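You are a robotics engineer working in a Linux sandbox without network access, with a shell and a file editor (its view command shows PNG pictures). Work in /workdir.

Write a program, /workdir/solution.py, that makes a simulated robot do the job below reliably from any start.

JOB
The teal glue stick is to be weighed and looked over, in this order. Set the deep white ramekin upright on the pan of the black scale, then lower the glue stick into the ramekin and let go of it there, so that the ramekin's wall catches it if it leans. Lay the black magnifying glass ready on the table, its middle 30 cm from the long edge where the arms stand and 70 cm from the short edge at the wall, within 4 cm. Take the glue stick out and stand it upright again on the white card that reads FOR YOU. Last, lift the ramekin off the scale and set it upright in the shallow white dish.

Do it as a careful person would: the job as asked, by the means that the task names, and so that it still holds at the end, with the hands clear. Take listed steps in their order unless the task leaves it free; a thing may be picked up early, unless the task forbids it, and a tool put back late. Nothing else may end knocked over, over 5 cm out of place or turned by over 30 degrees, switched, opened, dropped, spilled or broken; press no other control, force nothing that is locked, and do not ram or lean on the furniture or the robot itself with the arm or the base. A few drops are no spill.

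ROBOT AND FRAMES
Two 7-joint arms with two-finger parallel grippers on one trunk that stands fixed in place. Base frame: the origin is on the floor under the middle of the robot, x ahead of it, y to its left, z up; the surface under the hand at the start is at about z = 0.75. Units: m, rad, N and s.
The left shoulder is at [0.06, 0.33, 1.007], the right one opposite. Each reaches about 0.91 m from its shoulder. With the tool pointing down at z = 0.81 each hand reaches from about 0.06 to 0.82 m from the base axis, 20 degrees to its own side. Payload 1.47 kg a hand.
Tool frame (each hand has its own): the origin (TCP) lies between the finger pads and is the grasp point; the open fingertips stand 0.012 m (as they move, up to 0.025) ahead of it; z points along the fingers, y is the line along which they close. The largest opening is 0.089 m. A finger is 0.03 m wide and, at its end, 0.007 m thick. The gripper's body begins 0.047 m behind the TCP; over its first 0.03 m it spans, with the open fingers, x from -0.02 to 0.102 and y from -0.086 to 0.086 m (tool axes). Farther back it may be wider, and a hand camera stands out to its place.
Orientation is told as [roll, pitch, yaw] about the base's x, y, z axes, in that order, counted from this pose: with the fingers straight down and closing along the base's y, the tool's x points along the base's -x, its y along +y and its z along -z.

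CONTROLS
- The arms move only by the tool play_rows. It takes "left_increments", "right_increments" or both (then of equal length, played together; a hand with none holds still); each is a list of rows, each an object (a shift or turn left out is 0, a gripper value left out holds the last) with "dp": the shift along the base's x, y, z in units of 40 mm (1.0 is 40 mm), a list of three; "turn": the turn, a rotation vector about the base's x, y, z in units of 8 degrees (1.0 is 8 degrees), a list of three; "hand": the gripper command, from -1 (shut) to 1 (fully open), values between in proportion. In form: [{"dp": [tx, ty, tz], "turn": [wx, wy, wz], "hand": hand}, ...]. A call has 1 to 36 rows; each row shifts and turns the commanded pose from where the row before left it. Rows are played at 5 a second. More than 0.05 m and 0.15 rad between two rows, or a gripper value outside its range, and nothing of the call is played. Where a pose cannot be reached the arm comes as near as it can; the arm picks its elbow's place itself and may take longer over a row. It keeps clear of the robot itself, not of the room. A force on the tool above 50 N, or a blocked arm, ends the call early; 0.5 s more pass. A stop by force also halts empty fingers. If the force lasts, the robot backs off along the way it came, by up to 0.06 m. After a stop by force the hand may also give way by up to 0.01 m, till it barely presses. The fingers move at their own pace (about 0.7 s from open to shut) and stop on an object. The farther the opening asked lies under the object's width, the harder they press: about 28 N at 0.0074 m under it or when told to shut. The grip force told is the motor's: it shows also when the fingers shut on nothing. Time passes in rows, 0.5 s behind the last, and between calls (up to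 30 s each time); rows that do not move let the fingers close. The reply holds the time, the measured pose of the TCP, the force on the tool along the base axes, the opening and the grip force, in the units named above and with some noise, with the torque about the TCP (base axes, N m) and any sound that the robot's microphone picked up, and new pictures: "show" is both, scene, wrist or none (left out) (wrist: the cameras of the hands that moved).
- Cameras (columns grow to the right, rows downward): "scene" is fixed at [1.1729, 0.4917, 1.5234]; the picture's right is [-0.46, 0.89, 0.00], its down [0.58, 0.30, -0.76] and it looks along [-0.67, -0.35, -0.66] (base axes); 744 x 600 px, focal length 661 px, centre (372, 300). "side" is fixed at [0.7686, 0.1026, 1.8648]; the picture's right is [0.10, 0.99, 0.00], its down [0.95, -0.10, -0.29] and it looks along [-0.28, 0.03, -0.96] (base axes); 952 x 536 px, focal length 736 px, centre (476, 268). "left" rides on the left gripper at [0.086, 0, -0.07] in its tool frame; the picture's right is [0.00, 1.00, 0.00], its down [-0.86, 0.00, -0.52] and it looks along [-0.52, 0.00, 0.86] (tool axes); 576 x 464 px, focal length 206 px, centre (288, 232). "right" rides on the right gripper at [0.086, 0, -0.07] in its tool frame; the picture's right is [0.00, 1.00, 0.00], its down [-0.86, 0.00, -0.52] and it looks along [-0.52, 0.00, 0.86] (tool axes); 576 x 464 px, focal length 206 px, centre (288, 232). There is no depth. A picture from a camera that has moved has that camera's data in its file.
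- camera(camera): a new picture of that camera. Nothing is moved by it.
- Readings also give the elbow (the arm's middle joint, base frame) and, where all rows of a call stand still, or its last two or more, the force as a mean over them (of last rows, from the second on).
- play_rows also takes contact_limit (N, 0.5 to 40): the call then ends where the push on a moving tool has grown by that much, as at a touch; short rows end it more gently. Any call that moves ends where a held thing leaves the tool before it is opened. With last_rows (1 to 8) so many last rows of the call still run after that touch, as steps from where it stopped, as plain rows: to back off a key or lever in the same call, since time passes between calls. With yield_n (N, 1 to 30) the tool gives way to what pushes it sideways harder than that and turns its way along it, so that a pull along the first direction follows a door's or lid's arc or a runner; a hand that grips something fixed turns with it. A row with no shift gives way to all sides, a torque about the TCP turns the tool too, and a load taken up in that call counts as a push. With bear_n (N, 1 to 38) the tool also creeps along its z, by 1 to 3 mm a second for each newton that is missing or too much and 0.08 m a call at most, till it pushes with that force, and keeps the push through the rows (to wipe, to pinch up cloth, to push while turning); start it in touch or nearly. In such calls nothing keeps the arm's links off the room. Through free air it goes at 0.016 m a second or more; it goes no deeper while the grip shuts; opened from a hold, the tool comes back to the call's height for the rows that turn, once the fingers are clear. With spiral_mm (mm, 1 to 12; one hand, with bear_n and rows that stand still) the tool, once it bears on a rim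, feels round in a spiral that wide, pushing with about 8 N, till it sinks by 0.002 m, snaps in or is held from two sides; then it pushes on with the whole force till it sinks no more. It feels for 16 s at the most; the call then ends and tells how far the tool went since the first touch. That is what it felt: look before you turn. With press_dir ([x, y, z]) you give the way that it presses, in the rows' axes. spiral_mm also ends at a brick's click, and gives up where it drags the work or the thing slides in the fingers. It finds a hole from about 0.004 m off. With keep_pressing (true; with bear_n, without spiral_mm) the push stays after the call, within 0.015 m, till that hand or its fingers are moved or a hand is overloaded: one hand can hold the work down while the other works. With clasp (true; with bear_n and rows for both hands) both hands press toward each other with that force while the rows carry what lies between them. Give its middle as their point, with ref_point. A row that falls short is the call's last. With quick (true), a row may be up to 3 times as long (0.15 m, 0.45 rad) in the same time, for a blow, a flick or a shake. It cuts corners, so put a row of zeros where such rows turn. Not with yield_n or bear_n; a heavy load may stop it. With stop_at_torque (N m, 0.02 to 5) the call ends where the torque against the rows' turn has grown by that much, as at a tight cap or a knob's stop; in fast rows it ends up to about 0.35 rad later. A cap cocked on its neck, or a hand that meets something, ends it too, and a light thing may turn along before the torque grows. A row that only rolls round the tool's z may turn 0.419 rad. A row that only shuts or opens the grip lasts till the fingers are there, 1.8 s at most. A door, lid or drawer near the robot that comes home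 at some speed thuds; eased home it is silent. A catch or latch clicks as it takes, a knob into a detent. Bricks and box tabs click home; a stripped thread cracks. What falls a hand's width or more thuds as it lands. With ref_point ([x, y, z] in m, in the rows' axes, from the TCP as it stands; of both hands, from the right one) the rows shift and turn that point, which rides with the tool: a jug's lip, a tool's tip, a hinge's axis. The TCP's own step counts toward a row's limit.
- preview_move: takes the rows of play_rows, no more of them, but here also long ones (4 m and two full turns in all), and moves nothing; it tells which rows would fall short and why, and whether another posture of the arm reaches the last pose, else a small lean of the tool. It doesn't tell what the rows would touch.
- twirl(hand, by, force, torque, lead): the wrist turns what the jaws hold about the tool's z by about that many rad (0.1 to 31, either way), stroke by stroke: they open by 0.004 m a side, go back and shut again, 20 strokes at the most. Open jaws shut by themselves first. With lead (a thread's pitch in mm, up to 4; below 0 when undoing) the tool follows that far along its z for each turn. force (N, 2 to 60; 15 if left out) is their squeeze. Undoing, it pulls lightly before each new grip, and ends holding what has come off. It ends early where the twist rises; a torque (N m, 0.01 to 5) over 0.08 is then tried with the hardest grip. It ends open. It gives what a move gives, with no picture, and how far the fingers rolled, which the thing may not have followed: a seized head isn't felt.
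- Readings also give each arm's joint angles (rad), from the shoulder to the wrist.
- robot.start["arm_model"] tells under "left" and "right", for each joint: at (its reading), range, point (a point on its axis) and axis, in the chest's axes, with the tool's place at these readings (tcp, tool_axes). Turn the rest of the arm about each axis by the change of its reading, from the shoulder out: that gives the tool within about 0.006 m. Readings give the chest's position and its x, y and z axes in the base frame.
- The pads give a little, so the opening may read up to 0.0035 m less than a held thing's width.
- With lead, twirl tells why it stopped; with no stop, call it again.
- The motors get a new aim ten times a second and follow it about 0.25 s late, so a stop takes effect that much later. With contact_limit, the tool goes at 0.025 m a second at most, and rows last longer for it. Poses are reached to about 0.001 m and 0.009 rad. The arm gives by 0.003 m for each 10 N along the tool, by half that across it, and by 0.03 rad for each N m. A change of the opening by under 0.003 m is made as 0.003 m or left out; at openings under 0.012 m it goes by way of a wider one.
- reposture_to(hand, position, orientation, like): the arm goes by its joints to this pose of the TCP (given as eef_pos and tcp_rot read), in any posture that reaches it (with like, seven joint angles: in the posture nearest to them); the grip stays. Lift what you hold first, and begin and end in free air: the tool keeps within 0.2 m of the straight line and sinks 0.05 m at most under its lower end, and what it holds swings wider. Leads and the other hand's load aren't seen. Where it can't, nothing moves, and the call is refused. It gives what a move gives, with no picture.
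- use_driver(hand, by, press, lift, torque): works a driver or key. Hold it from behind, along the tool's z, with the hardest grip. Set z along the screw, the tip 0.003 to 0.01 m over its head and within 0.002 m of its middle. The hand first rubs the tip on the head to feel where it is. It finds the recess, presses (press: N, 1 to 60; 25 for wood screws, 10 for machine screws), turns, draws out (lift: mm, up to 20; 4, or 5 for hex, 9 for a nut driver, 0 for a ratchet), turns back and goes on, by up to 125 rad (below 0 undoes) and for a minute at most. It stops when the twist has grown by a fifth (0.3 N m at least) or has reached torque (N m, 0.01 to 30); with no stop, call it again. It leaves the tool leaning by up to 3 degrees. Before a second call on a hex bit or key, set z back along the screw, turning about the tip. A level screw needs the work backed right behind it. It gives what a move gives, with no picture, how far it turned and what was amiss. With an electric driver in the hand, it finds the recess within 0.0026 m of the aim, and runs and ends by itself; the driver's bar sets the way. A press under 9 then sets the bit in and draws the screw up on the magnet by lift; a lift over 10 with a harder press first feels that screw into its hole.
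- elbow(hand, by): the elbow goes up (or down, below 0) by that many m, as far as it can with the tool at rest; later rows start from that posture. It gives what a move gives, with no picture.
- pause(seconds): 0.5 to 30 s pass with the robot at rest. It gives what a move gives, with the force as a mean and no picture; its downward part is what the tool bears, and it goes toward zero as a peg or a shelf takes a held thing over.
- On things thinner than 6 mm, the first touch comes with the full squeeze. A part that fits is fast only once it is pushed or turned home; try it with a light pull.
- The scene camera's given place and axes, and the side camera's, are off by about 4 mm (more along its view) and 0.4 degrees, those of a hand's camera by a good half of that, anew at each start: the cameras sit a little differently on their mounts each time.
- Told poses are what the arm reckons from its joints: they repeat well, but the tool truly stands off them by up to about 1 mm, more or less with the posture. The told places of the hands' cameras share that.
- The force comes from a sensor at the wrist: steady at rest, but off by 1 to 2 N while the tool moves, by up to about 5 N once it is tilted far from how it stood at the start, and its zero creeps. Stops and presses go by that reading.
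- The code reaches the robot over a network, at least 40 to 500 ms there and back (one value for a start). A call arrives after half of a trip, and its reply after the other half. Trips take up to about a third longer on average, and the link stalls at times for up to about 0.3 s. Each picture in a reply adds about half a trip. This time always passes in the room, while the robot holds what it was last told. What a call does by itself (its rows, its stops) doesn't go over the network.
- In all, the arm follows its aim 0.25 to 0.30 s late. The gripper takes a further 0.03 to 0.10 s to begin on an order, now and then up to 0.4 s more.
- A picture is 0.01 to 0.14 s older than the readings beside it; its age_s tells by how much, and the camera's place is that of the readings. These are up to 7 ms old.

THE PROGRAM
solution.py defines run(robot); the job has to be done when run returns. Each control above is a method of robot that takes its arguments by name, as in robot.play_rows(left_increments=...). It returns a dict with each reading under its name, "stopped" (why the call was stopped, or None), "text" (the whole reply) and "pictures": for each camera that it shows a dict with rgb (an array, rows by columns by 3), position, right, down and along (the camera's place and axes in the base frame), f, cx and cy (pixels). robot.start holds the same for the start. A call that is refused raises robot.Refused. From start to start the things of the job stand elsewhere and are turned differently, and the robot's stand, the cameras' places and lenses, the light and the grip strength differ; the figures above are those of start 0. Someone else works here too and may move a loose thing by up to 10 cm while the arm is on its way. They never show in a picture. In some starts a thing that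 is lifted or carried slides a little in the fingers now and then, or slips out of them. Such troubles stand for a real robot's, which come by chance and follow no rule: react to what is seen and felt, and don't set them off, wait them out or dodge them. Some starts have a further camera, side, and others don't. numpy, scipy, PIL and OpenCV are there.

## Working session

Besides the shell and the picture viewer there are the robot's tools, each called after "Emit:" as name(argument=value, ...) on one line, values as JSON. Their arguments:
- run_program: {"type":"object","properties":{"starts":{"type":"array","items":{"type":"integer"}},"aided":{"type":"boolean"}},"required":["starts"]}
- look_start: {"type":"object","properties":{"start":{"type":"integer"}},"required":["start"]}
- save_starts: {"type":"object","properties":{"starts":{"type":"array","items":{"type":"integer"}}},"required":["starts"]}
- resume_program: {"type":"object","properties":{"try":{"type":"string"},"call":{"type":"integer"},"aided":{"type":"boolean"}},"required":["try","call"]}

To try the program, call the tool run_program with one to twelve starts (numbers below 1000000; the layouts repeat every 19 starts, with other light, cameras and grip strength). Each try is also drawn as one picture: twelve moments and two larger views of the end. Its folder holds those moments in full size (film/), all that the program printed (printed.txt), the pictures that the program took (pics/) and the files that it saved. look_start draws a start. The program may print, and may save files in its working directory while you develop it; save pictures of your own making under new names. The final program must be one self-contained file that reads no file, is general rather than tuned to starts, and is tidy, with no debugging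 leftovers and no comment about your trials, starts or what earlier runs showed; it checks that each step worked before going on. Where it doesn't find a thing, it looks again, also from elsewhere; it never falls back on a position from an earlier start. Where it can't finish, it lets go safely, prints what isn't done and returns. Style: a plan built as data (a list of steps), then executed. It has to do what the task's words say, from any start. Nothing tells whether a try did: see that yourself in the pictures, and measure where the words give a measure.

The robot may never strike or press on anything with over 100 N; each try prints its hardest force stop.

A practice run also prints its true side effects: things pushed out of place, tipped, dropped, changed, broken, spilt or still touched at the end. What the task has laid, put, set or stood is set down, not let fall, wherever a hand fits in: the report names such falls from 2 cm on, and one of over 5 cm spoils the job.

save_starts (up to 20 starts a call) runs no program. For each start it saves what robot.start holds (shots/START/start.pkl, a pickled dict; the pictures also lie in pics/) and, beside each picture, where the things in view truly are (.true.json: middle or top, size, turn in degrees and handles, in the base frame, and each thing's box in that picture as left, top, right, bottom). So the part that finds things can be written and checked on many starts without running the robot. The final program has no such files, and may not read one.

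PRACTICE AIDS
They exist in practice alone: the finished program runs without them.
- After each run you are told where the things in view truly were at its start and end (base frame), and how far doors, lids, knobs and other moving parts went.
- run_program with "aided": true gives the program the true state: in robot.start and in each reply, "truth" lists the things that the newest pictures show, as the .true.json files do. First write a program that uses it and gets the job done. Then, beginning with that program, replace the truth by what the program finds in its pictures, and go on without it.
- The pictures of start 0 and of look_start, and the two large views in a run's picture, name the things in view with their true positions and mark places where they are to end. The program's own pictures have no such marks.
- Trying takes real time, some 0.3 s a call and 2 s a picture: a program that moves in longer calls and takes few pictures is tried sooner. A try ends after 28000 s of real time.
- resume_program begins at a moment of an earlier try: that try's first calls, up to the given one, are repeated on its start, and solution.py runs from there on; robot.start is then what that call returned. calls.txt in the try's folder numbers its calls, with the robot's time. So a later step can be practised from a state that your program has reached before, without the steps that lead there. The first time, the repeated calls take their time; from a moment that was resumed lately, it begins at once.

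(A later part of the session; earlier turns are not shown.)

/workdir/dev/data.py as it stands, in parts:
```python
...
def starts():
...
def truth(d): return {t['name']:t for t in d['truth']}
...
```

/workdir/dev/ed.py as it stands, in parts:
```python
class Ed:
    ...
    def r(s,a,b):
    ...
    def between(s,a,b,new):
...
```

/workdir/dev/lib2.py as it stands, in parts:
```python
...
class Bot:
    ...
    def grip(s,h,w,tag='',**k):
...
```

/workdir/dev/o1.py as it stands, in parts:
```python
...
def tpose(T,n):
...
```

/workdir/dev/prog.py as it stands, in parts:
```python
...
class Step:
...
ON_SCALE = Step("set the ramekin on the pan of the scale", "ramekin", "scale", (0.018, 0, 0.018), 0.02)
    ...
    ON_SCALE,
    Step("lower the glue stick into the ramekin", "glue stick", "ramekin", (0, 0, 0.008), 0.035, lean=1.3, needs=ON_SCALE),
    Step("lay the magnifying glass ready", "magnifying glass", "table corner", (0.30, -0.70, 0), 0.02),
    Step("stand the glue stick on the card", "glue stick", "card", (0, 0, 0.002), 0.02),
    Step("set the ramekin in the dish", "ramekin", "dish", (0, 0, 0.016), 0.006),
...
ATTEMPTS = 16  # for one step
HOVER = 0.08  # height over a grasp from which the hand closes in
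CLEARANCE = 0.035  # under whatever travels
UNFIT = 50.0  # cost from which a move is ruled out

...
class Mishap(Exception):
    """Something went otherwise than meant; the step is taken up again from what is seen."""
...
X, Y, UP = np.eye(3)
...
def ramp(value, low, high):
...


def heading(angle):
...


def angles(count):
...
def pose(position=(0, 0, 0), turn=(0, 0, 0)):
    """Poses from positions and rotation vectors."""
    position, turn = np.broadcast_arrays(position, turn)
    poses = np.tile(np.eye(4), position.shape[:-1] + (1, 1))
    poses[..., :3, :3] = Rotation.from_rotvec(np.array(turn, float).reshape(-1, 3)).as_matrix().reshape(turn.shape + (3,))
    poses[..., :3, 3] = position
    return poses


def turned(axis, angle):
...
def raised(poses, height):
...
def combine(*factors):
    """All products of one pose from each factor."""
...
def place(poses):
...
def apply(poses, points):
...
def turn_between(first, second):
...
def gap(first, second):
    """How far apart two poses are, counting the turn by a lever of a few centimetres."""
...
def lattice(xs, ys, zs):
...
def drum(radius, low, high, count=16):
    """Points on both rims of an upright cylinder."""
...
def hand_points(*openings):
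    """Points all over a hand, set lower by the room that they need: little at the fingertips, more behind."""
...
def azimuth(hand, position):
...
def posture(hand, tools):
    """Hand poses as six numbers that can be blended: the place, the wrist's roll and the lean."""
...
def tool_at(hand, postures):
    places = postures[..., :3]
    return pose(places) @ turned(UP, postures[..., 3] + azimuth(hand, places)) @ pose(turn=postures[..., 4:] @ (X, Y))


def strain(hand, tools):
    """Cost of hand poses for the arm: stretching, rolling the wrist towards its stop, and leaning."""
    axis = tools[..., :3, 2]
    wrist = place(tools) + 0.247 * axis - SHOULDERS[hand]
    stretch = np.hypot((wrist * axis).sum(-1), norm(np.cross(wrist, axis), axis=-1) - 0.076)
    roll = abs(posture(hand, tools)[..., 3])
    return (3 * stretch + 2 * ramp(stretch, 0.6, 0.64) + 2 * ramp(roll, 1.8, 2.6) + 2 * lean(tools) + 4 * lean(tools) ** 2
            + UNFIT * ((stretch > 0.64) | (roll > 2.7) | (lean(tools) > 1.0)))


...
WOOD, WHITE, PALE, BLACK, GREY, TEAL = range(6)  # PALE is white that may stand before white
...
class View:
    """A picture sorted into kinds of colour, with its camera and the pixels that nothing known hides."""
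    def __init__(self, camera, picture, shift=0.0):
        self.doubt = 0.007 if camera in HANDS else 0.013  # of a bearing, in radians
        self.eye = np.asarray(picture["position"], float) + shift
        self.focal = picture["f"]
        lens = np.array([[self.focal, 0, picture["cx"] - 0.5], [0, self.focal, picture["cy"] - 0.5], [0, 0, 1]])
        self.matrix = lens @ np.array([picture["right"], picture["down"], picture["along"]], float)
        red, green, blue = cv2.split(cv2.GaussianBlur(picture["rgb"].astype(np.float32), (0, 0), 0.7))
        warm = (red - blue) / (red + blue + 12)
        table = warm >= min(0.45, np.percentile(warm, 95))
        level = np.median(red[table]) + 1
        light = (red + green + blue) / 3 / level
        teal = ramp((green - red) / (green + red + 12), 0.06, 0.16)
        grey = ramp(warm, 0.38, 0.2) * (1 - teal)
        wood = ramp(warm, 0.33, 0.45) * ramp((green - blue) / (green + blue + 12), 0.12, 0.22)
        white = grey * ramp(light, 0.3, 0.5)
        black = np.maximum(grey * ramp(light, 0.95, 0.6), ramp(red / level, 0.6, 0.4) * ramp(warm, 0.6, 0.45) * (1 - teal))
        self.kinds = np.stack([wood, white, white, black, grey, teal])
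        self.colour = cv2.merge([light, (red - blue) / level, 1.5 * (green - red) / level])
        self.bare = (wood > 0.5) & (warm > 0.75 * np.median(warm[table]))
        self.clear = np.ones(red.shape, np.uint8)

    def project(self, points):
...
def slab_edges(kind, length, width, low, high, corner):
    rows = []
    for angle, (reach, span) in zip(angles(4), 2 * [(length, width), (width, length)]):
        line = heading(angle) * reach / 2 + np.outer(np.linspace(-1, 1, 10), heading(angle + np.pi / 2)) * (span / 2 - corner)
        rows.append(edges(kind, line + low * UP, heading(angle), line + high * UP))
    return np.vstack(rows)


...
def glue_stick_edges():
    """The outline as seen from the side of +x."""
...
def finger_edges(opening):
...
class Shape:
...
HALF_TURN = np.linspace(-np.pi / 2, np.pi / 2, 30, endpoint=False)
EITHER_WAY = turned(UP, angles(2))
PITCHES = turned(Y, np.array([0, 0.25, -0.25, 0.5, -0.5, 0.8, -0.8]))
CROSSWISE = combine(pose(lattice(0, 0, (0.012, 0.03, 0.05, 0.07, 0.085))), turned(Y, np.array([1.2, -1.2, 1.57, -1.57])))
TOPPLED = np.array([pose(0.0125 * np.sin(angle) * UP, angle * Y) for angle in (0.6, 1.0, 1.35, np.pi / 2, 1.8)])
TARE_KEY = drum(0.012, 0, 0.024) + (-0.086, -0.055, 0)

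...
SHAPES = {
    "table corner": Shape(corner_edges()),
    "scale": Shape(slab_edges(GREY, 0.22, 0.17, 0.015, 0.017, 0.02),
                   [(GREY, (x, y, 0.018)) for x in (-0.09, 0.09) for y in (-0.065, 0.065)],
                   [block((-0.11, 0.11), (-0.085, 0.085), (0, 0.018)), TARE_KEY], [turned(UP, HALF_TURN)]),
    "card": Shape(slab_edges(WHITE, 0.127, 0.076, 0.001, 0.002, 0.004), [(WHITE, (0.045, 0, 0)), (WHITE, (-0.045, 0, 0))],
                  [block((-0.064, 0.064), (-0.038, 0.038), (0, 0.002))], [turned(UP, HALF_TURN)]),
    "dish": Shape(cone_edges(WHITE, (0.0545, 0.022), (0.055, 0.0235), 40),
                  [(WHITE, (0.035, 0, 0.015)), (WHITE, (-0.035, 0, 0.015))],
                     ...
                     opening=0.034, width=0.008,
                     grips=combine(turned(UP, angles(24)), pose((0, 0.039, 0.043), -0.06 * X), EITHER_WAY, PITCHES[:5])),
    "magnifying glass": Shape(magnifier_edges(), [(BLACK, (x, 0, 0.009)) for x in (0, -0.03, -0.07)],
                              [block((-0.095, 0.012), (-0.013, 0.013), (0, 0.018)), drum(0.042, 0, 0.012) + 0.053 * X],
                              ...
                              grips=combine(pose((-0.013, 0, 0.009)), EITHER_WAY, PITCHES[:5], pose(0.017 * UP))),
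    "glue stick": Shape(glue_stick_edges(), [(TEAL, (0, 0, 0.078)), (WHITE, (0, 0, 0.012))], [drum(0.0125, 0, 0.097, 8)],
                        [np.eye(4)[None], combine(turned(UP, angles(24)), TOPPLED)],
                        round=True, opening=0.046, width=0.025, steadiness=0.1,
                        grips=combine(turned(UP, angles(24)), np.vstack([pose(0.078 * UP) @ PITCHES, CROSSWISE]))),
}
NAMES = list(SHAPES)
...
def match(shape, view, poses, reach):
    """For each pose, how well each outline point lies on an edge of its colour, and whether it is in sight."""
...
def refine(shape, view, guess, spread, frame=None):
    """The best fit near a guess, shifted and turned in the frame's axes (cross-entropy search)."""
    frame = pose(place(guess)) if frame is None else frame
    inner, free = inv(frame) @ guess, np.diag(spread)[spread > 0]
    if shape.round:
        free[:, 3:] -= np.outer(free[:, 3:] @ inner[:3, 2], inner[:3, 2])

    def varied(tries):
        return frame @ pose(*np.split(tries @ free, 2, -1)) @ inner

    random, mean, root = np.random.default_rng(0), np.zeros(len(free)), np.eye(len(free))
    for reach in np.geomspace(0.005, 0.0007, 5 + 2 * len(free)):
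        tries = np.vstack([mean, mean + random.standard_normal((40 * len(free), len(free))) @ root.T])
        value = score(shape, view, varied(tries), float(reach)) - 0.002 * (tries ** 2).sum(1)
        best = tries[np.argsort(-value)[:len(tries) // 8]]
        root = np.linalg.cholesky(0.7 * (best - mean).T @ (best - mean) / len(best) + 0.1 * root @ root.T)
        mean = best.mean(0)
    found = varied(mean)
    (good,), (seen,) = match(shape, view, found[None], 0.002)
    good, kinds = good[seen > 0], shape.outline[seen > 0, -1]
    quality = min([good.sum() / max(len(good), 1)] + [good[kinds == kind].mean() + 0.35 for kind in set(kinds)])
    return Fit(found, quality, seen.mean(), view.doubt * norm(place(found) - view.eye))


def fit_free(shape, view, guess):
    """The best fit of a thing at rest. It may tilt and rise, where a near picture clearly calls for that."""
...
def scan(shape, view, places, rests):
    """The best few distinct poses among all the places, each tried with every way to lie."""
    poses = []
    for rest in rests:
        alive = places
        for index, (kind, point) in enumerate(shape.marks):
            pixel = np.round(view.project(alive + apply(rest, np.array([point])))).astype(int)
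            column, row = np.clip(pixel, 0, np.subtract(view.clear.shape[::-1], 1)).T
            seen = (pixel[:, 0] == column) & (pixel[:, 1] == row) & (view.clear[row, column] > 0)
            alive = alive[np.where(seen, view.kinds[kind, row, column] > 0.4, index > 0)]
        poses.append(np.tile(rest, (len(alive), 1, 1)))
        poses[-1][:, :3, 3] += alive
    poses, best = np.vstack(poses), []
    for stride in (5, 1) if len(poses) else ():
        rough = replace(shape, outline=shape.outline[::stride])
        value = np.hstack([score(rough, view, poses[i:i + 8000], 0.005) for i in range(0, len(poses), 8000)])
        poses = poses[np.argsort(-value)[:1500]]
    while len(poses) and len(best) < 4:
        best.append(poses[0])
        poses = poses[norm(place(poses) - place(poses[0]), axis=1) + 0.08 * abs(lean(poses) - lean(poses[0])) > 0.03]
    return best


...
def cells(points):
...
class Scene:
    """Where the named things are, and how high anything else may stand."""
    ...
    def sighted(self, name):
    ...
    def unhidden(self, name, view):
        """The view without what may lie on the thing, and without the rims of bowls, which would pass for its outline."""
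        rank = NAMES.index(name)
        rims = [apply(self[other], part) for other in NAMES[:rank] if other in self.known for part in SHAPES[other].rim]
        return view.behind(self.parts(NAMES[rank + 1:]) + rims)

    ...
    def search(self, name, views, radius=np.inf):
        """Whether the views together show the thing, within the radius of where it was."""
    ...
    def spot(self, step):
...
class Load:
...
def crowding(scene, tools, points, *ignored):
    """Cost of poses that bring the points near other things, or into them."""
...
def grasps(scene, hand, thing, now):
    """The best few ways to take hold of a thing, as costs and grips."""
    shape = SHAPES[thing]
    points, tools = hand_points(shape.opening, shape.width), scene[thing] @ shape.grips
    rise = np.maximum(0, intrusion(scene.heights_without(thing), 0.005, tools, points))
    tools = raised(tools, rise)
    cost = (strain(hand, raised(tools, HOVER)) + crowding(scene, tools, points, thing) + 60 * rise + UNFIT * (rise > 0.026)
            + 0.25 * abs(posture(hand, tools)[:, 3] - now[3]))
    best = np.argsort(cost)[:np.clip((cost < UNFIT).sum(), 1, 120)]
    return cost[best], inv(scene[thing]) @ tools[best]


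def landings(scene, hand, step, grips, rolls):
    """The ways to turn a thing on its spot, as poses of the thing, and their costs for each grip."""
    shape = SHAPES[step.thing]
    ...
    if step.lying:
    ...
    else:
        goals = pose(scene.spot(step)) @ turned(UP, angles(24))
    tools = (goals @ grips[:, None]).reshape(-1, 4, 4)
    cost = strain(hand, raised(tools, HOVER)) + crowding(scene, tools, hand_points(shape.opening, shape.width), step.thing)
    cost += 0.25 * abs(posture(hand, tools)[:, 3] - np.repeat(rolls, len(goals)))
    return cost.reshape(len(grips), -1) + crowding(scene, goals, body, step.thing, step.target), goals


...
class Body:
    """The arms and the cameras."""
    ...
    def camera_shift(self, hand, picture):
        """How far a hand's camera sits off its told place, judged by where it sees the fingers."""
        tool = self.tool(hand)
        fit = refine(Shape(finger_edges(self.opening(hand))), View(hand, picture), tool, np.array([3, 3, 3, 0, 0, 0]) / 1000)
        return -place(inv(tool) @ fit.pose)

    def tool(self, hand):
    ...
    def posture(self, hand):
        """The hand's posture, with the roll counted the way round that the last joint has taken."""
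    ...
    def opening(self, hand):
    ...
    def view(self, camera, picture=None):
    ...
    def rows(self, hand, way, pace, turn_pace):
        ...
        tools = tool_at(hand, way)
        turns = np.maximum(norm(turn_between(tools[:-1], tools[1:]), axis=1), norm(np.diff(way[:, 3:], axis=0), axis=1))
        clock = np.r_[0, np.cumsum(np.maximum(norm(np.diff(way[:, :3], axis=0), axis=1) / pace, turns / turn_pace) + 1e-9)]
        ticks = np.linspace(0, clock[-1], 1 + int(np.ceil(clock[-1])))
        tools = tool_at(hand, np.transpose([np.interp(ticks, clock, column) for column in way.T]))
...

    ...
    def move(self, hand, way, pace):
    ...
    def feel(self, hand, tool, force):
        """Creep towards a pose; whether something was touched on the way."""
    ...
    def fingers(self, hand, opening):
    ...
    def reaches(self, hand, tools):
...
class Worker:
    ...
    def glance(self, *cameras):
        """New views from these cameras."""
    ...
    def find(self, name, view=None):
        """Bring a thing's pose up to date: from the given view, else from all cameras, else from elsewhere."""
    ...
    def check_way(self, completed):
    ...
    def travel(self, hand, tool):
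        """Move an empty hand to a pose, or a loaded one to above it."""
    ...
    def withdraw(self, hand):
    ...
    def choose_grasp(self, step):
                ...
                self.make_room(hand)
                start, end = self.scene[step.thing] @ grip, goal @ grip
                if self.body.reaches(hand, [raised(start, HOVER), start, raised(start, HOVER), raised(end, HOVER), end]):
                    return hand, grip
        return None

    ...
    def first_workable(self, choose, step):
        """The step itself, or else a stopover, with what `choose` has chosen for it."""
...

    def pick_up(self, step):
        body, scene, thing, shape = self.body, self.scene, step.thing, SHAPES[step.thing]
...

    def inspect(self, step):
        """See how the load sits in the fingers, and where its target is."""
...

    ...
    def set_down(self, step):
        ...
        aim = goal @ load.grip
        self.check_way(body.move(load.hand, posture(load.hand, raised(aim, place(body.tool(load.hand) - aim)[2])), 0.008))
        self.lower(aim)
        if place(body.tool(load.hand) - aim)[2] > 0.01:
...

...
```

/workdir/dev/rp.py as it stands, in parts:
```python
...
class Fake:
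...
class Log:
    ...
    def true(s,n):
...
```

```bash
cd /workdir/dev; cat o1.py; cat o7.py; cat harness.py; cat tr.sh; cat ed.py
```

```text
import sys,time; sys.path.insert(0,'/workdir/dev')
import prog as P; from prog import *
import data
np.set_printoptions(precision=2,suppress=True,linewidth=200)
TN={'table corner':'table','scale':'scale','card':'card','dish':'dish','ramekin':'ramekin','magnifying glass':'magnifier','glue stick':'glue'}
class Fake:
    def __init__(s,d): s.start=d
def tpose(T,n):
    v=data.true_pose(T,TN[n]); return pose(v[:3],v[3]*UP)
if __name__=='__main__':
  for s,d in data.starts():
    if s not in [int(a) for a in sys.argv[2:]]: continue
    b=Body(Fake(d)); sc=Scene(); T=data.truth(d)
    views=[b.view(c,p) for c,p in d['pictures'].items() if c!=sys.argv[1]]
    out=[]
    for n in NAMES:
        t=time.time(); ok=sc.search(n,views); t=time.time()-t
        out.append(f"{n[:4]} {norm(place(sc[n])-place(tpose(T,n)))*1000:.0f}mm q{sc.known[n].quality:.2f} l{lean(sc[n]):.1f} {t:.1f}s" if ok else f'{n[:4]} NONE')
    print(s,' | '.join(out),flush=True)
from rp import *
import glob,os,re
def scene_at(L,skip):
    sc=Scene()
    for n in NAMES[1:]:
        if n!=skip and TN[n] in L.truth: sc.known[n]=Fit(L.true(n),1,1,0.001)
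    return sc
def e(L,n,p):
    t=L.truth[TN[n]]; return np.r_[np.round((apply(p,HH[n]*UP[None])[0]-t['centre'])*1000),round(np.degrees(lean(p))),t['tilt']]
res={}
for run in sorted(glob.glob('../runs/01[13]*')):
    L=Log(os.path.basename(run))
    for l in open(run+'/trace.txt'):
        m=re.match(r'\[\d+\|(\d+)\] confirm (glue stick|ramekin)',l)
        if not m: continue
        i,n=int(m[1]),m[2]
        if L.calls[i][0]!='camera': continue
        v=L.at(i); t=L.truth[TN[n]]
        if t['tilt']>3: continue
        sc=scene_at(L,n); f=fit_free(SHAPES[n],sc.unhidden(n,v),L.true(n)); x=e(L,n,f.pose)
        res.setdefault((n,round(t['centre'][2],2)),[]).append([norm(x[:2]),abs(x[2]),x[3],f.quality,f.seen])
for k,v in sorted(res.items()):
    v=np.array(v); print(k,len(v),'max err',v[:,:3].max(0).round(1),'q',np.percentile(v[:,3],[0,10,50]).round(2),'seen',v[:,4].min().round(2))
for run,n,calls in (('013_start7','ramekin',(135,136,137)),('013_start7','ramekin',(173,174,175)),('010_start7','ramekin',(141,142,143,144)),('013_start18','glue stick',(81,82,83)),('010_start6','glue stick',(116,117,118,119))):
    L=Log(run); views=[L.at(i) for i in calls]; sc=scene_at(L,n); sc.suppose(n,pose(L.truth[TN[n]]['centre'])); t=time.time(); ok=sc.search(n,views,0.15)
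    print(run,calls,ok,e(L,n,sc[n]),round(sc.known[n].quality,2),round(time.time()-t,1))
import sys,time,pickle,traceback; sys.path.insert(0,'/workdir/dev')
import numpy as np, cv2
import prog as P
from prog import *
from scipy.spatial.transform import Rotation
TN={'ramekin':'bead bowl','glue stick':'glue stick','magnifying glass':'magnifying glass','card':'gift card','dish':'bead dish','scale':'bead scale','table corner':'craft table'}
HH={'ramekin':0.023,'glue stick':0.0485,'magnifying glass':0.009,'card':0.001,'dish':0.012,'scale':0.009}
np.set_printoptions(precision=3,suppress=True,linewidth=200)
class Proxy:
    def __init__(s,robot,opts):
        s.r=robot; s.Refused=robot.Refused; s.start=dict(robot.start); s.opts=opts; s.truth={}; s.t=0; s.f=open('trace.txt','w'); s.n=0; s.peak=0
        if opts.get('noside'): s.start['pictures']={k:v for k,v in s.start['pictures'].items() if k!='side'}
        s.calls=[('start',{},s.start)]; s.note(s.start)
    def say(s,*a): print(f'[{s.t:.0f}|{s.n}]',*a,file=s.f,flush=True)
    def note(s,r):
        s.t=r.get('time_s',s.t)
        for t in r.get('truth') or []: s.truth[t['name']]=t
    def __getattr__(s,name):
        def call(**k):
            r=getattr(s.r,name)(**k); s.n+=1; s.note(r); s.calls.append((name,k,r))
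            if name=='play_rows':
                h='left' if 'left_increments' in k else 'right'
                s.say(' rows',h,len(k[h+'_increments']),np.array(r[h+'_eef_pos']),'w',r[h+'_gripper_width'],'F',r[h+'_wrist_force'],'q',np.round(r[h+'_joint angles'],1).tolist(),(r['stopped'] or '')[:45],*[l[:70] for l in r['text'].split('\n') if 'reach' in l])
            if name=='preview_move' and 'short' in r['text']: s.say(' preview',r['text'][:200])
            return r
        return call
    def err(s,name,p):
        t=s.truth.get(TN[name])
        if not t: return ''
        if name=='table corner': return f"err {np.round((place(p)-[t['top'][0]-0.52,t['top'][1]+0.85,0.75])*1000)} yaw {np.arctan2(p[1,0],p[0,0]):.3f}"
        return f"err {np.round((apply(p,HH[name]*UP[None])[0]-t['centre'])*1000)} lean {np.degrees(lean(p)):.0f}/{t['tilt']}"
def instrument(px):
    def wrapm(cls,name,after):
        f=getattr(cls,name)
        def g(self,*a,**k):
            t=time.process_time(); r=f(self,*a,**k); after(self,r,time.process_time()-t,*a); return r
        setattr(cls,name,g)
    def tell(sc,n):
        k=sc.known.get(n); return '' if k is None else f"{place(k.pose)} q{k.quality:.2f} s{k.seen:.2f} d{k.doubt*1000:.1f} {px.err(n,k.pose)}"
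    wrapm(Scene,'confirm',lambda sc,r,t,n,*a: px.say('confirm',n,r,tell(sc,n)))
    wrapm(Scene,'search',lambda sc,r,t,n,*a: px.say('SEARCH',n,a[1:],r,tell(sc,n),f'{t:.1f}s'))
    wrapm(Worker,'inspect',lambda w,r,t,st: px.say('in hand',st.thing,np.round(place(w.load.grip)*1000),px.err(st.thing,w.scene[st.thing])))
    wrapm(Worker,'choose_grasp',lambda w,r,t,st: r is not None and px.say('GRASP',st.text,st.lying,None if r is None else (r[0],posture(r[0],w.scene[st.thing]@r[1])),f'{t:.1f}s'))
    wrapm(Worker,'choose_landing',lambda w,r,t,st: px.say('landing',st.text,st.lying,None if r is None else posture(w.load.hand,r@w.load.grip),f'{t:.1f}s'))
    def keep(w,r,t,*a): px.maps.append(w.scene.clutter.copy())
    px.maps=[]; wrapm(Worker,'survey',keep); wrapm(Worker,'perform',keep)
    def pr(*a):
        px.say('>>',*a)
        if not str(a[0]).startswith('Done'): print(f'[{px.t:.0f}]',*a)
    P.print=pr
def run(robot,hook=None,**opts):
    px=Proxy(robot,opts); instrument(px)
    if hook: hook(px)
    try: P.run(px)
    except Exception: print(traceback.format_exc()[-1200:])
    finally:
        pickle.dump((px.calls,px.maps),open('log.pkl','wb'))

def dropper(table):
    """table: start number -> list of (carry number, share of the way, tilt rad, tilt heading rad, speed-keeping)"""
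    import os,re
    start=int(re.search(r'start(\d+)',os.getcwd()).group(1))
    def hook(px):
        todo=list(table.get(start,[])); state={'n':0}; move=Body.move
        def mv(self,hand,way,pace):
            if pace==0.018 and norm(np.atleast_2d(way)[-1,:2]-self.posture(hand)[:2])>0.05:
                state['n']+=1
                if todo and todo[0][0]==state['n']:
                    _,share,tilt,head=todo.pop(0); rows=self.rows(hand,way,pace,0.07); k=max(1,int(len(rows)*share)); rows=rows[:k]
                    n=int(np.ceil(tilt/0.1)); t=(-np.cross(UP,heading(head))*-tilt/max(n,1)/np.radians(8))
                    rows+=[{'turn':t.tolist()}]*n
                    if n: rows+=[{}]*3
                    rows[-1]=dict(rows[-1],hand=0.6 if self.opening(hand)>0.015 else -0.1)
                    self.play(hand,rows); self.play(hand,[{}]*3)
                    self.play(hand,[{'dp':[0,0,0.5]}]*3+[{'turn':(-t).tolist()}]*n); self.fingers(hand,0)
                    px.say('FORCED DROP'); self.reading=dict(self.reading,stopped='forced drop'); return False
            return move(self,hand,way,pace)
        Body.move=mv
    return hook

def startno():
    import os,re
    return int(re.search(r'start(\d+)',os.getcwd()).group(1))
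def misplace(px):
    """first landing of the ramekin goes 5 cm off, while the program believes it is on its spot"""
    sd=Worker.set_down; st={'n':0}
    def f(self,step):
        if step is P.ON_SCALE and not st['n']:
            st['n']=1; sd(self,replace(step,spot=(0.05,0.03,0.018))); self.scene.known['ramekin']=Fit(pose(self.scene.spot(step)),0.8,1,0.01); px.say('MISPLACED'); return
        return sd(self,step)
    Worker.set_down=f
#!/bin/bash
# condensed trace
grep -v ' rows \| landing' /workdir/runs/$1/trace.txt | sed -e 's/\[ */[/g; s/  */ /g; s/magnifying glass/mag/; s/glue stick/glue/; s/confirm //' | cut -c1-150
class Ed:
    def __init__(s,f='/workdir/dev/prog.py'): s.f=f; s.s=open(f).read()
    def r(s,a,b):
        assert s.s.count(a)==1,(s.s.count(a),a); s.s=s.s.replace(a,b); return s
    def between(s,a,b,new):
        assert s.s.count(a)==1,(s.s.count(a),a); i=s.s.index(a); j=s.s.index(b,i+1); s.s=s.s[:i]+new+s.s[j:]; return s
    def __enter__(s): return s
    def __exit__(s,t,*a):
        if t is None: open(s.f,'w').write(s.s)
```

```bash
cd /workdir/dev; cat rp.py; cat > o8.py <<'E'
from o1 import *
import rp
for s,d in data.starts():
    if s!=18: continue
    b=Body(Fake(d)); sc=Scene(); T=data.truth(d)
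    views=[b.view(c,p) for c,p in d['pictures'].items() if c!='side']
    for n in NAMES: sc.search(n,views)
    n='glue stick'; print(sc[n], tpose(T,n))
    for (c,p),v in zip([(c,p) for c,p in d['pictures'].items() if c!='side'],views):
        for nm,g in (('found',sc[n]),('true',tpose(T,n))):
            f=fit_free(SHAPES[n],sc.unhidden(n,v),g)
            (good,),(seen,)=match(SHAPES[n],sc.unhidden(n,v),f.pose[None],0.002); k=SHAPES[n].outline[:,-1]
            print(c,nm,round(f.quality,2),round(f.seen,2),round(f.evidence,2),[round(good[(k==x)&(seen>0)].mean(),2) if ((k==x)&(seen>0)).any() else None for x in set(k)], v.project(place(g)))
E
python o8.py
```

```text
import sys,pickle,time; sys.path.insert(0,'/workdir/dev')
import prog as P; from prog import *
from harness import TN,HH
from PIL import Image
np.set_printoptions(precision=3,suppress=True,linewidth=200)
class Fake:
    def __init__(s,d): s.start=d
class Log:
    def __init__(s,run):
        s.calls,s.maps=pickle.load(open(f'/workdir/runs/{run}/log.pkl','rb')); s.body=Body(Fake(s.calls[0][2]))
    def at(s,i):
        s.body.reading=next(s.calls[j][2] for j in range(i,-1,-1) if 'left_eef_pos' in s.calls[j][2])
        (c,p),=s.calls[i][2]['pictures'].items(); s.rgb=p['rgb']; s.cam=c
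        s.truth={t['name']:t for j in range(i+1) for t in s.calls[j][2].get('truth') or []}
        return s.body.view(c,p)
    def true(s,n):
        t=s.truth[TN[n]]; return pose(np.array(t['centre'])-HH[n]*UP,(np.radians(t['yaw'])+(np.pi/2 if n=='scale' else 0))*UP)
def overlay(shape,view,p,rgb,size=330,pad=1.5):
    F=p[:3,:3]; eye=F.T@(view.eye-place(p))
    if shape.round:
        S=turned(UP,np.arctan2(eye[1],eye[0]))[:3,:3]; F=F@S; eye=S.T@eye
    o=shape.outline; front=(o[:,12:15]@eye>(o[:,:3]*o[:,12:15]).sum(1))[:,None]
    uv=view.project(np.where(front,o[:,:3],o[:,6:9])@F.T+place(p)); g,seen=match(shape,view,p[None],0.002)
    uv=np.clip(uv,-100,1000); c=(uv.min(0)+uv.max(0))/2; w=(uv.max(0)-uv.min(0)).max()*pad; K=size/w
    A=np.array([[K,0,size/2-K*c[0]],[0,K,size/2-K*c[1]]]); im=cv2.warpAffine(rgb,A,(size,size),flags=cv2.INTER_CUBIC)
    for q,a,b in zip(uv,g[0],seen[0]): cv2.circle(im,tuple(np.round(A@np.r_[q,1]).astype(int).tolist()),2,((0,255,0) if a>0.4 else (255,0,0)) if b else (0,0,255),-1)
    return im
def sheet(ims,cols,out='/workdir/dev/t.png'):
    ims=list(ims)
    while len(ims)%cols: ims.append(0*ims[0])
    Image.fromarray(np.vstack([np.hstack(ims[i:i+cols]) for i in range(0,len(ims),cols)])).save(out)
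[[-0.059  0.974  0.217  0.796]
 [ 0.22   0.224 -0.949  0.383]
 [-0.974 -0.008 -0.227  0.762]
 [ 0.     0.     0.     1.   ]] [[ 0.208 -0.978  0.     0.708]
 [ 0.978  0.208  0.     0.104]
 [ 0.     0.     1.     0.75 ]
 [ 0.     0.     0.     1.   ]]
scene found 0.77 0.59 0.21 [np.float64(0.53), np.float64(0.91)] [404.066 626.241]
scene true 0.81 1.0 0.39 [np.float64(0.81), np.float64(0.81)] [236.854 471.786]
right found 0.46 1.0 0.04 [np.float64(0.14), np.float64(0.72)] [479.403 310.336]
right true 0.0 0.0 -0.0 [None, None] [371.601 280.29 ]
left found 0.55 1.0 0.13 [np.float64(0.2), np.float64(0.9)] [315.677 310.869]
left true 0.25 1.0 -0.17 [np.float64(0.26), np.float64(0.24)] [219.566 286.96 ]
```

```bash
cd /workdir/dev; sed -i 's/good\[kinds == kind\].mean() + 0.35/good[kinds == kind].mean() + 0.28/' prog.py; (python o7.py > o7.out 2>&1 &) ; timeout 570 python o1.py side $(seq 0 18); cat o7.out
```

```text
0 tabl NONE | scal 1mm q0.66 l0.0 1.2s | card 1mm q0.92 l0.0 1.3s | dish 0mm q0.92 l0.0 0.3s | rame 2mm q0.69 l0.0 0.4s | magn 2mm q0.60 l0.0 3.7s | glue 1mm q0.88 l0.0 0.3s
1 tabl 3mm q0.69 l0.0 0.0s | scal 3mm q0.61 l0.0 1.5s | card 2mm q0.91 l0.0 1.7s | dish 1mm q0.92 l0.0 0.3s | rame 2mm q0.61 l0.0 0.4s | magn 8mm q0.62 l0.0 4.1s | glue 6mm q0.69 l0.0 1.8s
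2 tabl 2mm q0.73 l0.0 0.0s | scal 4mm q0.68 l0.0 2.0s | card 3mm q0.94 l0.0 2.2s | dish 2mm q0.93 l0.0 0.3s | rame 5mm q0.63 l0.0 0.4s | magn 1mm q0.64 l0.0 4.7s | glue 1mm q0.87 l0.0 0.2s
3 tabl NONE | scal 2mm q0.59 l0.0 1.5s | card 2mm q0.88 l0.0 1.4s | dish 2mm q0.88 l0.0 0.2s | rame 4mm q0.61 l0.0 0.4s | magn 4mm q0.59 l0.0 4.0s | glue 2mm q0.85 l0.0 0.2s
4 tabl 1mm q0.82 l0.0 0.0s | scal 6mm q0.54 l0.0 2.2s | card 1mm q0.92 l0.0 2.4s | dish 2mm q0.92 l0.0 0.4s | rame 23mm q0.71 l0.0 0.5s | magn 3mm q0.70 l0.0 4.6s | glue 1mm q0.70 l0.0 2.4s
5 tabl 4mm q0.70 l0.0 0.0s | scal 3mm q0.71 l0.0 1.6s | card 1mm q0.92 l0.0 1.7s | dish 1mm q0.93 l0.0 0.3s | rame 1mm q0.82 l0.0 0.4s | magn 1mm q0.70 l0.0 3.7s | glue 2mm q0.68 l0.0 0.3s
6 tabl 1mm q0.77 l0.0 0.0s | scal 5mm q0.60 l0.0 1.8s | card 1mm q0.89 l0.0 1.8s | dish 2mm q0.89 l0.0 0.3s | rame 3mm q0.62 l0.0 0.5s | magn 5mm q0.62 l0.0 3.6s | glue 3mm q0.81 l0.0 0.2s
7 tabl NONE | scal 2mm q0.71 l0.0 2.2s | card 1mm q0.93 l0.0 2.2s | dish 0mm q0.93 l0.0 0.4s | rame 2mm q0.75 l0.0 0.5s | magn 2mm q0.59 l0.0 4.9s | glue 1mm q0.70 l0.0 2.2s
8 tabl 2mm q0.80 l0.0 0.0s | scal 0mm q0.70 l0.0 1.5s | card 1mm q0.93 l0.0 1.6s | dish 1mm q0.92 l0.0 0.3s | rame 0mm q0.75 l0.0 0.4s | magn 1mm q0.61 l0.0 3.4s | glue 3mm q0.68 l0.0 0.2s
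9 tabl NONE | scal 2mm q0.65 l0.0 1.6s | card 1mm q0.91 l0.0 1.5s | dish 0mm q0.93 l0.0 0.2s | rame 2mm q0.82 l0.0 0.5s | magn 1mm q0.61 l0.0 3.5s | glue 6mm q0.88 l0.0 1.7s
10 tabl NONE | scal 2mm q0.65 l0.0 1.4s | card 3mm q0.94 l0.0 1.6s | dish 2mm q0.93 l0.0 0.3s | rame 2mm q0.62 l0.0 0.4s | magn 1mm q0.69 l0.0 4.1s | glue 4mm q0.65 l0.0 1.8s
11 tabl 4mm q0.77 l0.0 0.0s | scal 2mm q0.67 l0.0 1.8s | card 2mm q0.91 l0.0 2.1s | dish 1mm q0.91 l0.0 0.3s | rame 3mm q0.62 l0.0 0.4s | magn 3mm q0.67 l0.0 4.2s | glue 1mm q0.85 l0.0 0.2s
12 tabl 5mm q0.76 l0.0 0.0s | scal 2mm q0.73 l0.0 1.5s | card 0mm q0.90 l0.0 1.5s | dish 0mm q0.92 l0.0 0.2s | rame 3mm q0.73 l0.0 0.4s | magn 1mm q0.66 l0.0 3.8s | glue 2mm q0.81 l0.0 0.3s
13 tabl 2mm q0.77 l0.0 0.0s | scal 1mm q0.64 l0.0 1.7s | card 1mm q0.91 l0.0 1.7s | dish 1mm q0.93 l0.0 0.3s | rame 0mm q0.60 l0.0 0.4s | magn 0mm q0.71 l0.0 4.1s | glue 1mm q0.66 l0.0 0.2s
14 tabl NONE | scal 2mm q0.75 l0.0 1.4s | card 2mm q0.92 l0.0 1.6s | dish 1mm q0.91 l0.0 0.4s | rame 5mm q0.67 l0.0 0.4s | magn 1mm q0.66 l0.0 3.9s | glue 4mm q0.60 l0.0 2.0s
15 tabl NONE | scal 1mm q0.82 l0.0 1.5s | card 1mm q0.95 l0.0 1.5s | dish 1mm q0.95 l0.0 0.3s | rame 4mm q0.67 l0.0 0.4s | magn 2mm q0.66 l0.0 3.3s | glue 1mm q0.63 l0.0 1.9s
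16 tabl NONE | scal 3mm q0.68 l0.0 1.2s | card 1mm q0.91 l0.0 1.3s | dish 2mm q0.93 l0.0 0.3s | rame 4mm q0.64 l0.0 0.4s | magn 3mm q0.60 l0.0 2.9s | glue 5mm q0.91 l0.0 0.2s
17 tabl 2mm q0.78 l0.0 0.0s | scal 0mm q0.76 l0.0 1.2s | card 3mm q0.94 l0.0 1.4s | dish 3mm q0.94 l0.0 0.3s | rame 2mm q0.85 l0.0 0.4s | magn 3mm q0.67 l0.0 3.3s | glue 1mm q0.73 l0.0 0.2s
18 tabl 7mm q0.75 l0.0 0.0s | scal 5mm q0.57 l0.0 1.6s | card 0mm q0.91 l0.0 1.5s | dish 1mm q0.92 l0.0 0.3s | rame 2mm q0.70 l0.0 0.4s | magn 5mm q0.57 l0.0 4.2s | glue 15mm q0.81 l0.0 1.9s
('glue stick', 0.8) 44 max err [2.2 0.  0. ] q [0.63 0.66 0.82] seen 1.0
('glue stick', 0.82) 46 max err [2.2 0.  0. ] q [0.57 0.59 0.64] seen 0.86
('ramekin', 0.77) 35 max err [2. 0. 0.] q [0.68 0.74 0.8 ] seen 0.68
('ramekin', 0.79) 76 max err [3.6 0.  0. ] q [0.66 0.72 0.81] seen 0.47
013_start7 (135, 136, 137) True [-0.  3.  2. 19. 22.] 0.72 0.4
013_start7 (173, 174, 175) True [ 0.  4. -1. 19. 22.] 0.69 0.6
010_start7 (141, 142, 143, 144) True [-0.  2.  2. 18. 21.] 0.71 1.0
013_start18 (81, 82, 83) True [ 0.  4. -6. 57. 60.] 0.73 1.1
010_start6 (116, 117, 118, 119) True [ -2.  -1.  -4. 103. 103.] 0.84 1.4
```

```bash
cd /workdir/dev; python - <<'E'
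import json,glob,collections
c=collections.Counter()
for s in range(19):
    names=set()
    for f in glob.glob(f'/workdir/shots/{s}/pics/*.true.json'):
        d=json.load(open(f))
        items=d if isinstance(d,list) else d.get('things',d)
        for t in items: names.add(t['name'])
    c.update(names)
print(c)
E
awk 'length>120{print FILENAME": "FNR": "length}' prog.py; python -m pyflakes prog.py 2>&1 | head
```

```text
Counter({'bead dish': 19, 'magnifying glass': 19, 'bead scale pan': 19, 'bead scale tare button': 19, 'dish': 19, 'gift card': 19, 'glue stick': 19, 'craft table': 19, 'bead bowl': 19, 'bead scale': 19, 'rubber stamp': 15, 'ink pad': 11, 'green travel loom': 10, 'finished badge': 5, 'press lever': 5, 'start key of the curing box': 3, 'ink pad lid': 3, 'gel curing box plug': 2, 'press ram': 2})
prog.py: 34: 123
prog.py: 83: 122
prog.py: 197: 122
prog.py: 232: 123
prog.py: 277: 126
prog.py: 346: 121
prog.py: 356: 122
prog.py: 364: 121
prog.py: 369: 121
prog.py: 506: 122
prog.py: 565: 122
prog.py: 655: 123
prog.py: 671: 123
prog.py: 721: 125
prog.py: 760: 123
prog.py: 895: 121
prog.py: 973: 122
python3.13: No module named pyflakes
```

View /workdir/start0/pics/000_scene.png

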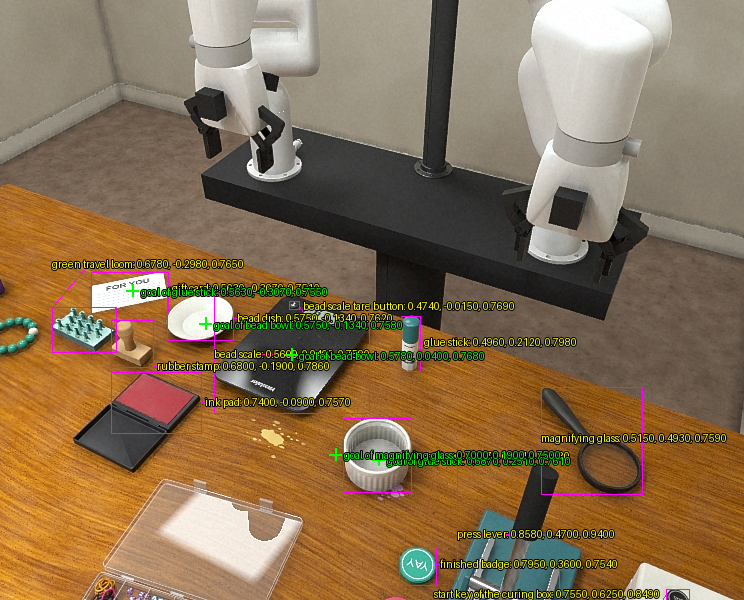

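```bash
cd /workdir/dev; cp prog.py prog_v3.py; cat > tidy.py <<'E'
from ed import Ed
with Ed() as e:
    e.r('''    Step("lower the glue stick into the ramekin", "glue stick", "ramekin", (0, 0, 0.008), 0.035, lean=1.3, needs=ON_SCALE),
''','''    Step("lower the glue stick into the ramekin", "glue stick", "ramekin", (0, 0, 0.008), 0.035,
         lean=1.3, needs=ON_SCALE),
''')
    e.r('''    poses[..., :3, :3] = Rotation.from_rotvec(np.array(turn, float).reshape(-1, 3)).as_matrix().reshape(turn.shape + (3,))
''','''    frames = Rotation.from_rotvec(np.array(turn, float).reshape(-1, 3)).as_matrix()
    poses[..., :3, :3] = frames.reshape(turn.shape + (3,))
''')
    e.r('''    places = postures[..., :3]
    return pose(places) @ turned(UP, postures[..., 3] + azimuth(hand, places)) @ pose(turn=postures[..., 4:] @ (X, Y))
''','''    places, roll, swing = postures[..., :3], postures[..., 3], postures[..., 4:]
    return pose(places) @ turned(UP, roll + azimuth(hand, places)) @ pose(turn=swing @ (X, Y))
''')
    e.r('''    roll = abs(posture(hand, tools)[..., 3])
    return (3 * stretch + 2 * ramp(stretch, 0.6, 0.64) + 2 * ramp(roll, 1.8, 2.6) + 2 * lean(tools) + 4 * lean(tools) ** 2
            + UNFIT * ((stretch > 0.64) | (roll > 2.7) | (lean(tools) > 1.0)))
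''','''    roll, tilt = abs(posture(hand, tools)[..., 3]), lean(tools)
    return (3 * stretch + 2 * ramp(stretch, 0.6, 0.64) + 2 * ramp(roll, 1.8, 2.6) + 2 * tilt + 4 * tilt ** 2
            + UNFIT * ((stretch > 0.64) | (roll > 2.7) | (tilt > 1.0)))
''')
    e.r('''        black = np.maximum(grey * ramp(light, 0.95, 0.6), ramp(red / level, 0.6, 0.4) * ramp(warm, 0.6, 0.45) * (1 - teal))
''','''        dark = ramp(red / level, 0.6, 0.4) * ramp(warm, 0.6, 0.45) * (1 - teal)
        black = np.maximum(grey * ramp(light, 0.95, 0.6), dark)
''')
    e.r('''        line = heading(angle) * reach / 2 + np.outer(np.linspace(-1, 1, 10), heading(angle + np.pi / 2)) * (span / 2 - corner)
''','''        along = np.linspace(-1, 1, 10) * (span / 2 - corner)
        line = heading(angle) * reach / 2 + np.outer(along, heading(angle + np.pi / 2))
''')
    e.r('''CROSSWISE = combine(pose(lattice(0, 0, (0.012, 0.03, 0.05, 0.07, 0.085))), turned(Y, np.array([1.2, -1.2, 1.57, -1.57])))
''','''CROSSWISE = combine(pose(lattice(0, 0, (0.012, 0.03, 0.05, 0.07, 0.085))),
                    turned(Y, np.array([1.2, -1.2, 1.57, -1.57])))
''')
    e.r('''    "card": Shape(slab_edges(WHITE, 0.127, 0.076, 0.001, 0.002, 0.004), [(WHITE, (0.045, 0, 0)), (WHITE, (-0.045, 0, 0))],
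''','''    "card": Shape(slab_edges(WHITE, 0.127, 0.076, 0.001, 0.002, 0.004),
                  [(WHITE, (0.045, 0, 0)), (WHITE, (-0.045, 0, 0))],
''')
    e.r('''                     grips=combine(turned(UP, angles(24)), pose((0, 0.039, 0.043), -0.06 * X), EITHER_WAY, PITCHES[:5])),
''','''                     grips=combine(ALL_ROUND, pose((0, 0.039, 0.043), -0.06 * X), EITHER_WAY, PITCHES[:5])),
''')
    e.r('''    "glue stick": Shape(glue_stick_edges(), [(TEAL, (0, 0, 0.078)), (WHITE, (0, 0, 0.012))], [drum(0.0125, 0, 0.097, 8)],
                        [np.eye(4)[None], combine(turned(UP, angles(24)), TOPPLED)],
''','''    "glue stick": Shape(glue_stick_edges(), [(TEAL, (0, 0, 0.078)), (WHITE, (0, 0, 0.012))],
                        [drum(0.0125, 0, 0.097, 8)], [np.eye(4)[None], combine(ALL_ROUND, TOPPLED)],
''')
    e.r('''grips=combine(turned(UP, angles(24)), np.vstack(''','''grips=combine(ALL_ROUND, np.vstack(''')
    e.r('''EITHER_WAY = turned(UP, angles(2))
''','''ALL_ROUND, EITHER_WAY = turned(UP, angles(24)), turned(UP, angles(2))
''')
    e.r('''        goals = pose(scene.spot(step)) @ turned(UP, angles(24))
''','''        goals = pose(scene.spot(step)) @ ALL_ROUND
''')
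    e.r('''        poses = poses[norm(place(poses) - place(poses[0]), axis=1) + 0.08 * abs(lean(poses) - lean(poses[0])) > 0.03]
''','''        apart = norm(place(poses) - place(poses[0]), axis=1) + 0.08 * abs(lean(poses) - lean(poses[0]))
        poses = poses[apart > 0.03]
''')
    e.r('''"""The view without what may lie on the thing, and without the rims of bowls, which would pass for its outline."""''',
        '''"""The view without what may lie on the thing, and without bowls' rims, which could pass for its outline."""''')
    e.r('''    cost = (strain(hand, raised(tools, HOVER)) + crowding(scene, tools, points, thing) + 60 * rise + UNFIT * (rise > 0.026)
            + 0.25 * abs(posture(hand, tools)[:, 3] - now[3]))
''','''    cost = (strain(hand, raised(tools, HOVER)) + crowding(scene, tools, points, thing)
            + 60 * rise + UNFIT * (rise > 0.026) + 0.25 * abs(posture(hand, tools)[:, 3] - now[3]))
''')
    e.r('''    tools = (goals @ grips[:, None]).reshape(-1, 4, 4)
    cost = strain(hand, raised(tools, HOVER)) + crowding(scene, tools, hand_points(shape.opening, shape.width), step.thing)
''','''    points, tools = hand_points(shape.opening, shape.width), (goals @ grips[:, None]).reshape(-1, 4, 4)
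    cost = strain(hand, raised(tools, HOVER)) + crowding(scene, tools, points, step.thing)
''')
    e.r('''        tool = self.tool(hand)
        fit = refine(Shape(finger_edges(self.opening(hand))), View(hand, picture), tool, np.array([3, 3, 3, 0, 0, 0]) / 1000)
''','''        tool, fingers = self.tool(hand), Shape(finger_edges(self.opening(hand)))
        fit = refine(fingers, View(hand, picture), tool, np.array([0.003, 0.003, 0.003, 0, 0, 0]))
''')
    e.r('''        turns = np.maximum(norm(turn_between(tools[:-1], tools[1:]), axis=1), norm(np.diff(way[:, 3:], axis=0), axis=1))
        clock = np.r_[0, np.cumsum(np.maximum(norm(np.diff(way[:, :3], axis=0), axis=1) / pace, turns / turn_pace) + 1e-9)]
''','''        legs = np.diff(way, axis=0)
        turns = np.maximum(norm(turn_between(tools[:-1], tools[1:]), axis=1), norm(legs[:, 3:], axis=1))
        clock = np.r_[0, np.cumsum(np.maximum(norm(legs[:, :3], axis=1) / pace, turns / turn_pace) + 1e-9)]
''')
    e.r('''                start, end = self.scene[step.thing] @ grip, goal @ grip
                if self.body.reaches(hand, [raised(start, HOVER), start, raised(start, HOVER), raised(end, HOVER), end]):
''','''                start, end = self.scene[step.thing] @ grip, goal @ grip
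                above = raised(start, HOVER)
                if self.body.reaches(hand, [above, start, above, raised(end, HOVER), end]):
''')
    e.r('''        self.check_way(body.move(load.hand, posture(load.hand, raised(aim, place(body.tool(load.hand) - aim)[2])), 0.008))
''','''        above = raised(aim, place(body.tool(load.hand) - aim)[2])
        self.check_way(body.move(load.hand, posture(load.hand, above), 0.008))
''')
    e.between('''    def pick_up(self, step):''','''    def inspect(self, step):''','''    def check_aim(self, hand, thing, grip, height, allowed):
        """Look at the thing from where the hand is, which should be that high over its grip."""
        self.find(thing, *self.glance(hand))
        if gap(self.body.tool(hand), raised(self.scene[thing] @ grip, height)) > allowed:
            raise Mishap(f"The {thing} is not where it was last seen.")

    def close_on(self, hand, thing, grip):
        if self.body.feel(hand, self.scene[thing] @ grip, 4):
            raise Mishap(f"The hand met something on its way down to the {thing}.")
        self.check_aim(hand, thing, grip, 0.0, 0.008)
        self.body.fingers(hand, 0.0)
        if abs(self.body.opening(hand) - SHAPES[thing].width) > 0.0045:
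            self.body.fingers(hand, SHAPES[thing].opening)
            raise Mishap(f"The fingers did not close on the {thing} as they should.")

    def pick_up(self, step):
        body, scene, thing = self.body, self.scene, step.thing
        if not scene.sighted(thing):
            self.find(thing)
        _, (hand, grip) = self.first_workable(self.choose_grasp, step)
        self.travel(hand, raised(scene[thing] @ grip, HOVER))
        body.fingers(hand, SHAPES[thing].opening)
        self.check_aim(hand, thing, grip, HOVER, 0.015)
        self.check_way(body.move(hand, posture(hand, raised(scene[thing] @ grip, NEAR)), 0.012))
        self.check_aim(hand, thing, grip, NEAR, 0.008)
        try:
            self.close_on(hand, thing, grip)
        except Mishap:
            self.withdraw(hand)
            raise
        self.load = Load(hand, thing, inv(scene[thing]) @ body.tool(hand))

''')
    e.r('''HOVER = 0.08  # height over a grasp from which the hand closes in
''','''HOVER = 0.08  # height over a grasp from which the hand closes in
NEAR = 0.05  # and from which it feels its way
''')
E
python tidy.py; awk 'length>120{print FILENAME": "FNR": "length}' prog.py; python -c "import prog"; python o1.py none 0 5 | cut -c1-250
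cat > /workdir/solution.py <<'E'
import sys; sys.path.insert(0,'/workdir/dev')
import harness
def run(robot):
    harness.run(robot)
E
```

```text
prog.py: 514: 122
0 tabl NONE | scal 1mm q0.66 l0.0 2.3s | card 1mm q0.92 l0.0 2.1s | dish 0mm q0.92 l0.0 0.4s | rame 2mm q0.69 l0.0 0.5s | magn 2mm q0.60 l0.0 5.3s | glue 1mm q0.88 l0.0 0.5s
5 tabl 4mm q0.70 l0.0 0.1s | scal 3mm q0.71 l0.0 2.3s | card 1mm q0.92 l0.0 2.6s | dish 1mm q0.93 l0.0 0.4s | rame 1mm q0.82 l0.0 0.6s | magn 1mm q0.70 l0.0 4.4s | glue 2mm q0.68 l0.0 0.4s
```

```bash
cd /workdir/dev; sed -n 514p prog.py; python - <<'E'
from ed import Ed
with Ed() as e:
    e.r('''    points = apply(poses, points)
    column, row = np.moveaxis(cells(points), -1, 0)
''','''    points = apply(poses, points)
    column, row = np.moveaxis(cells(points), -1, 0)
''')
E
```

```text
    return np.clip(np.round((points[..., :2] - GRID[0, 0]) / CELL), 0, np.subtract(GRID.shape[1::-1], 1)).astype(np.int32)
```

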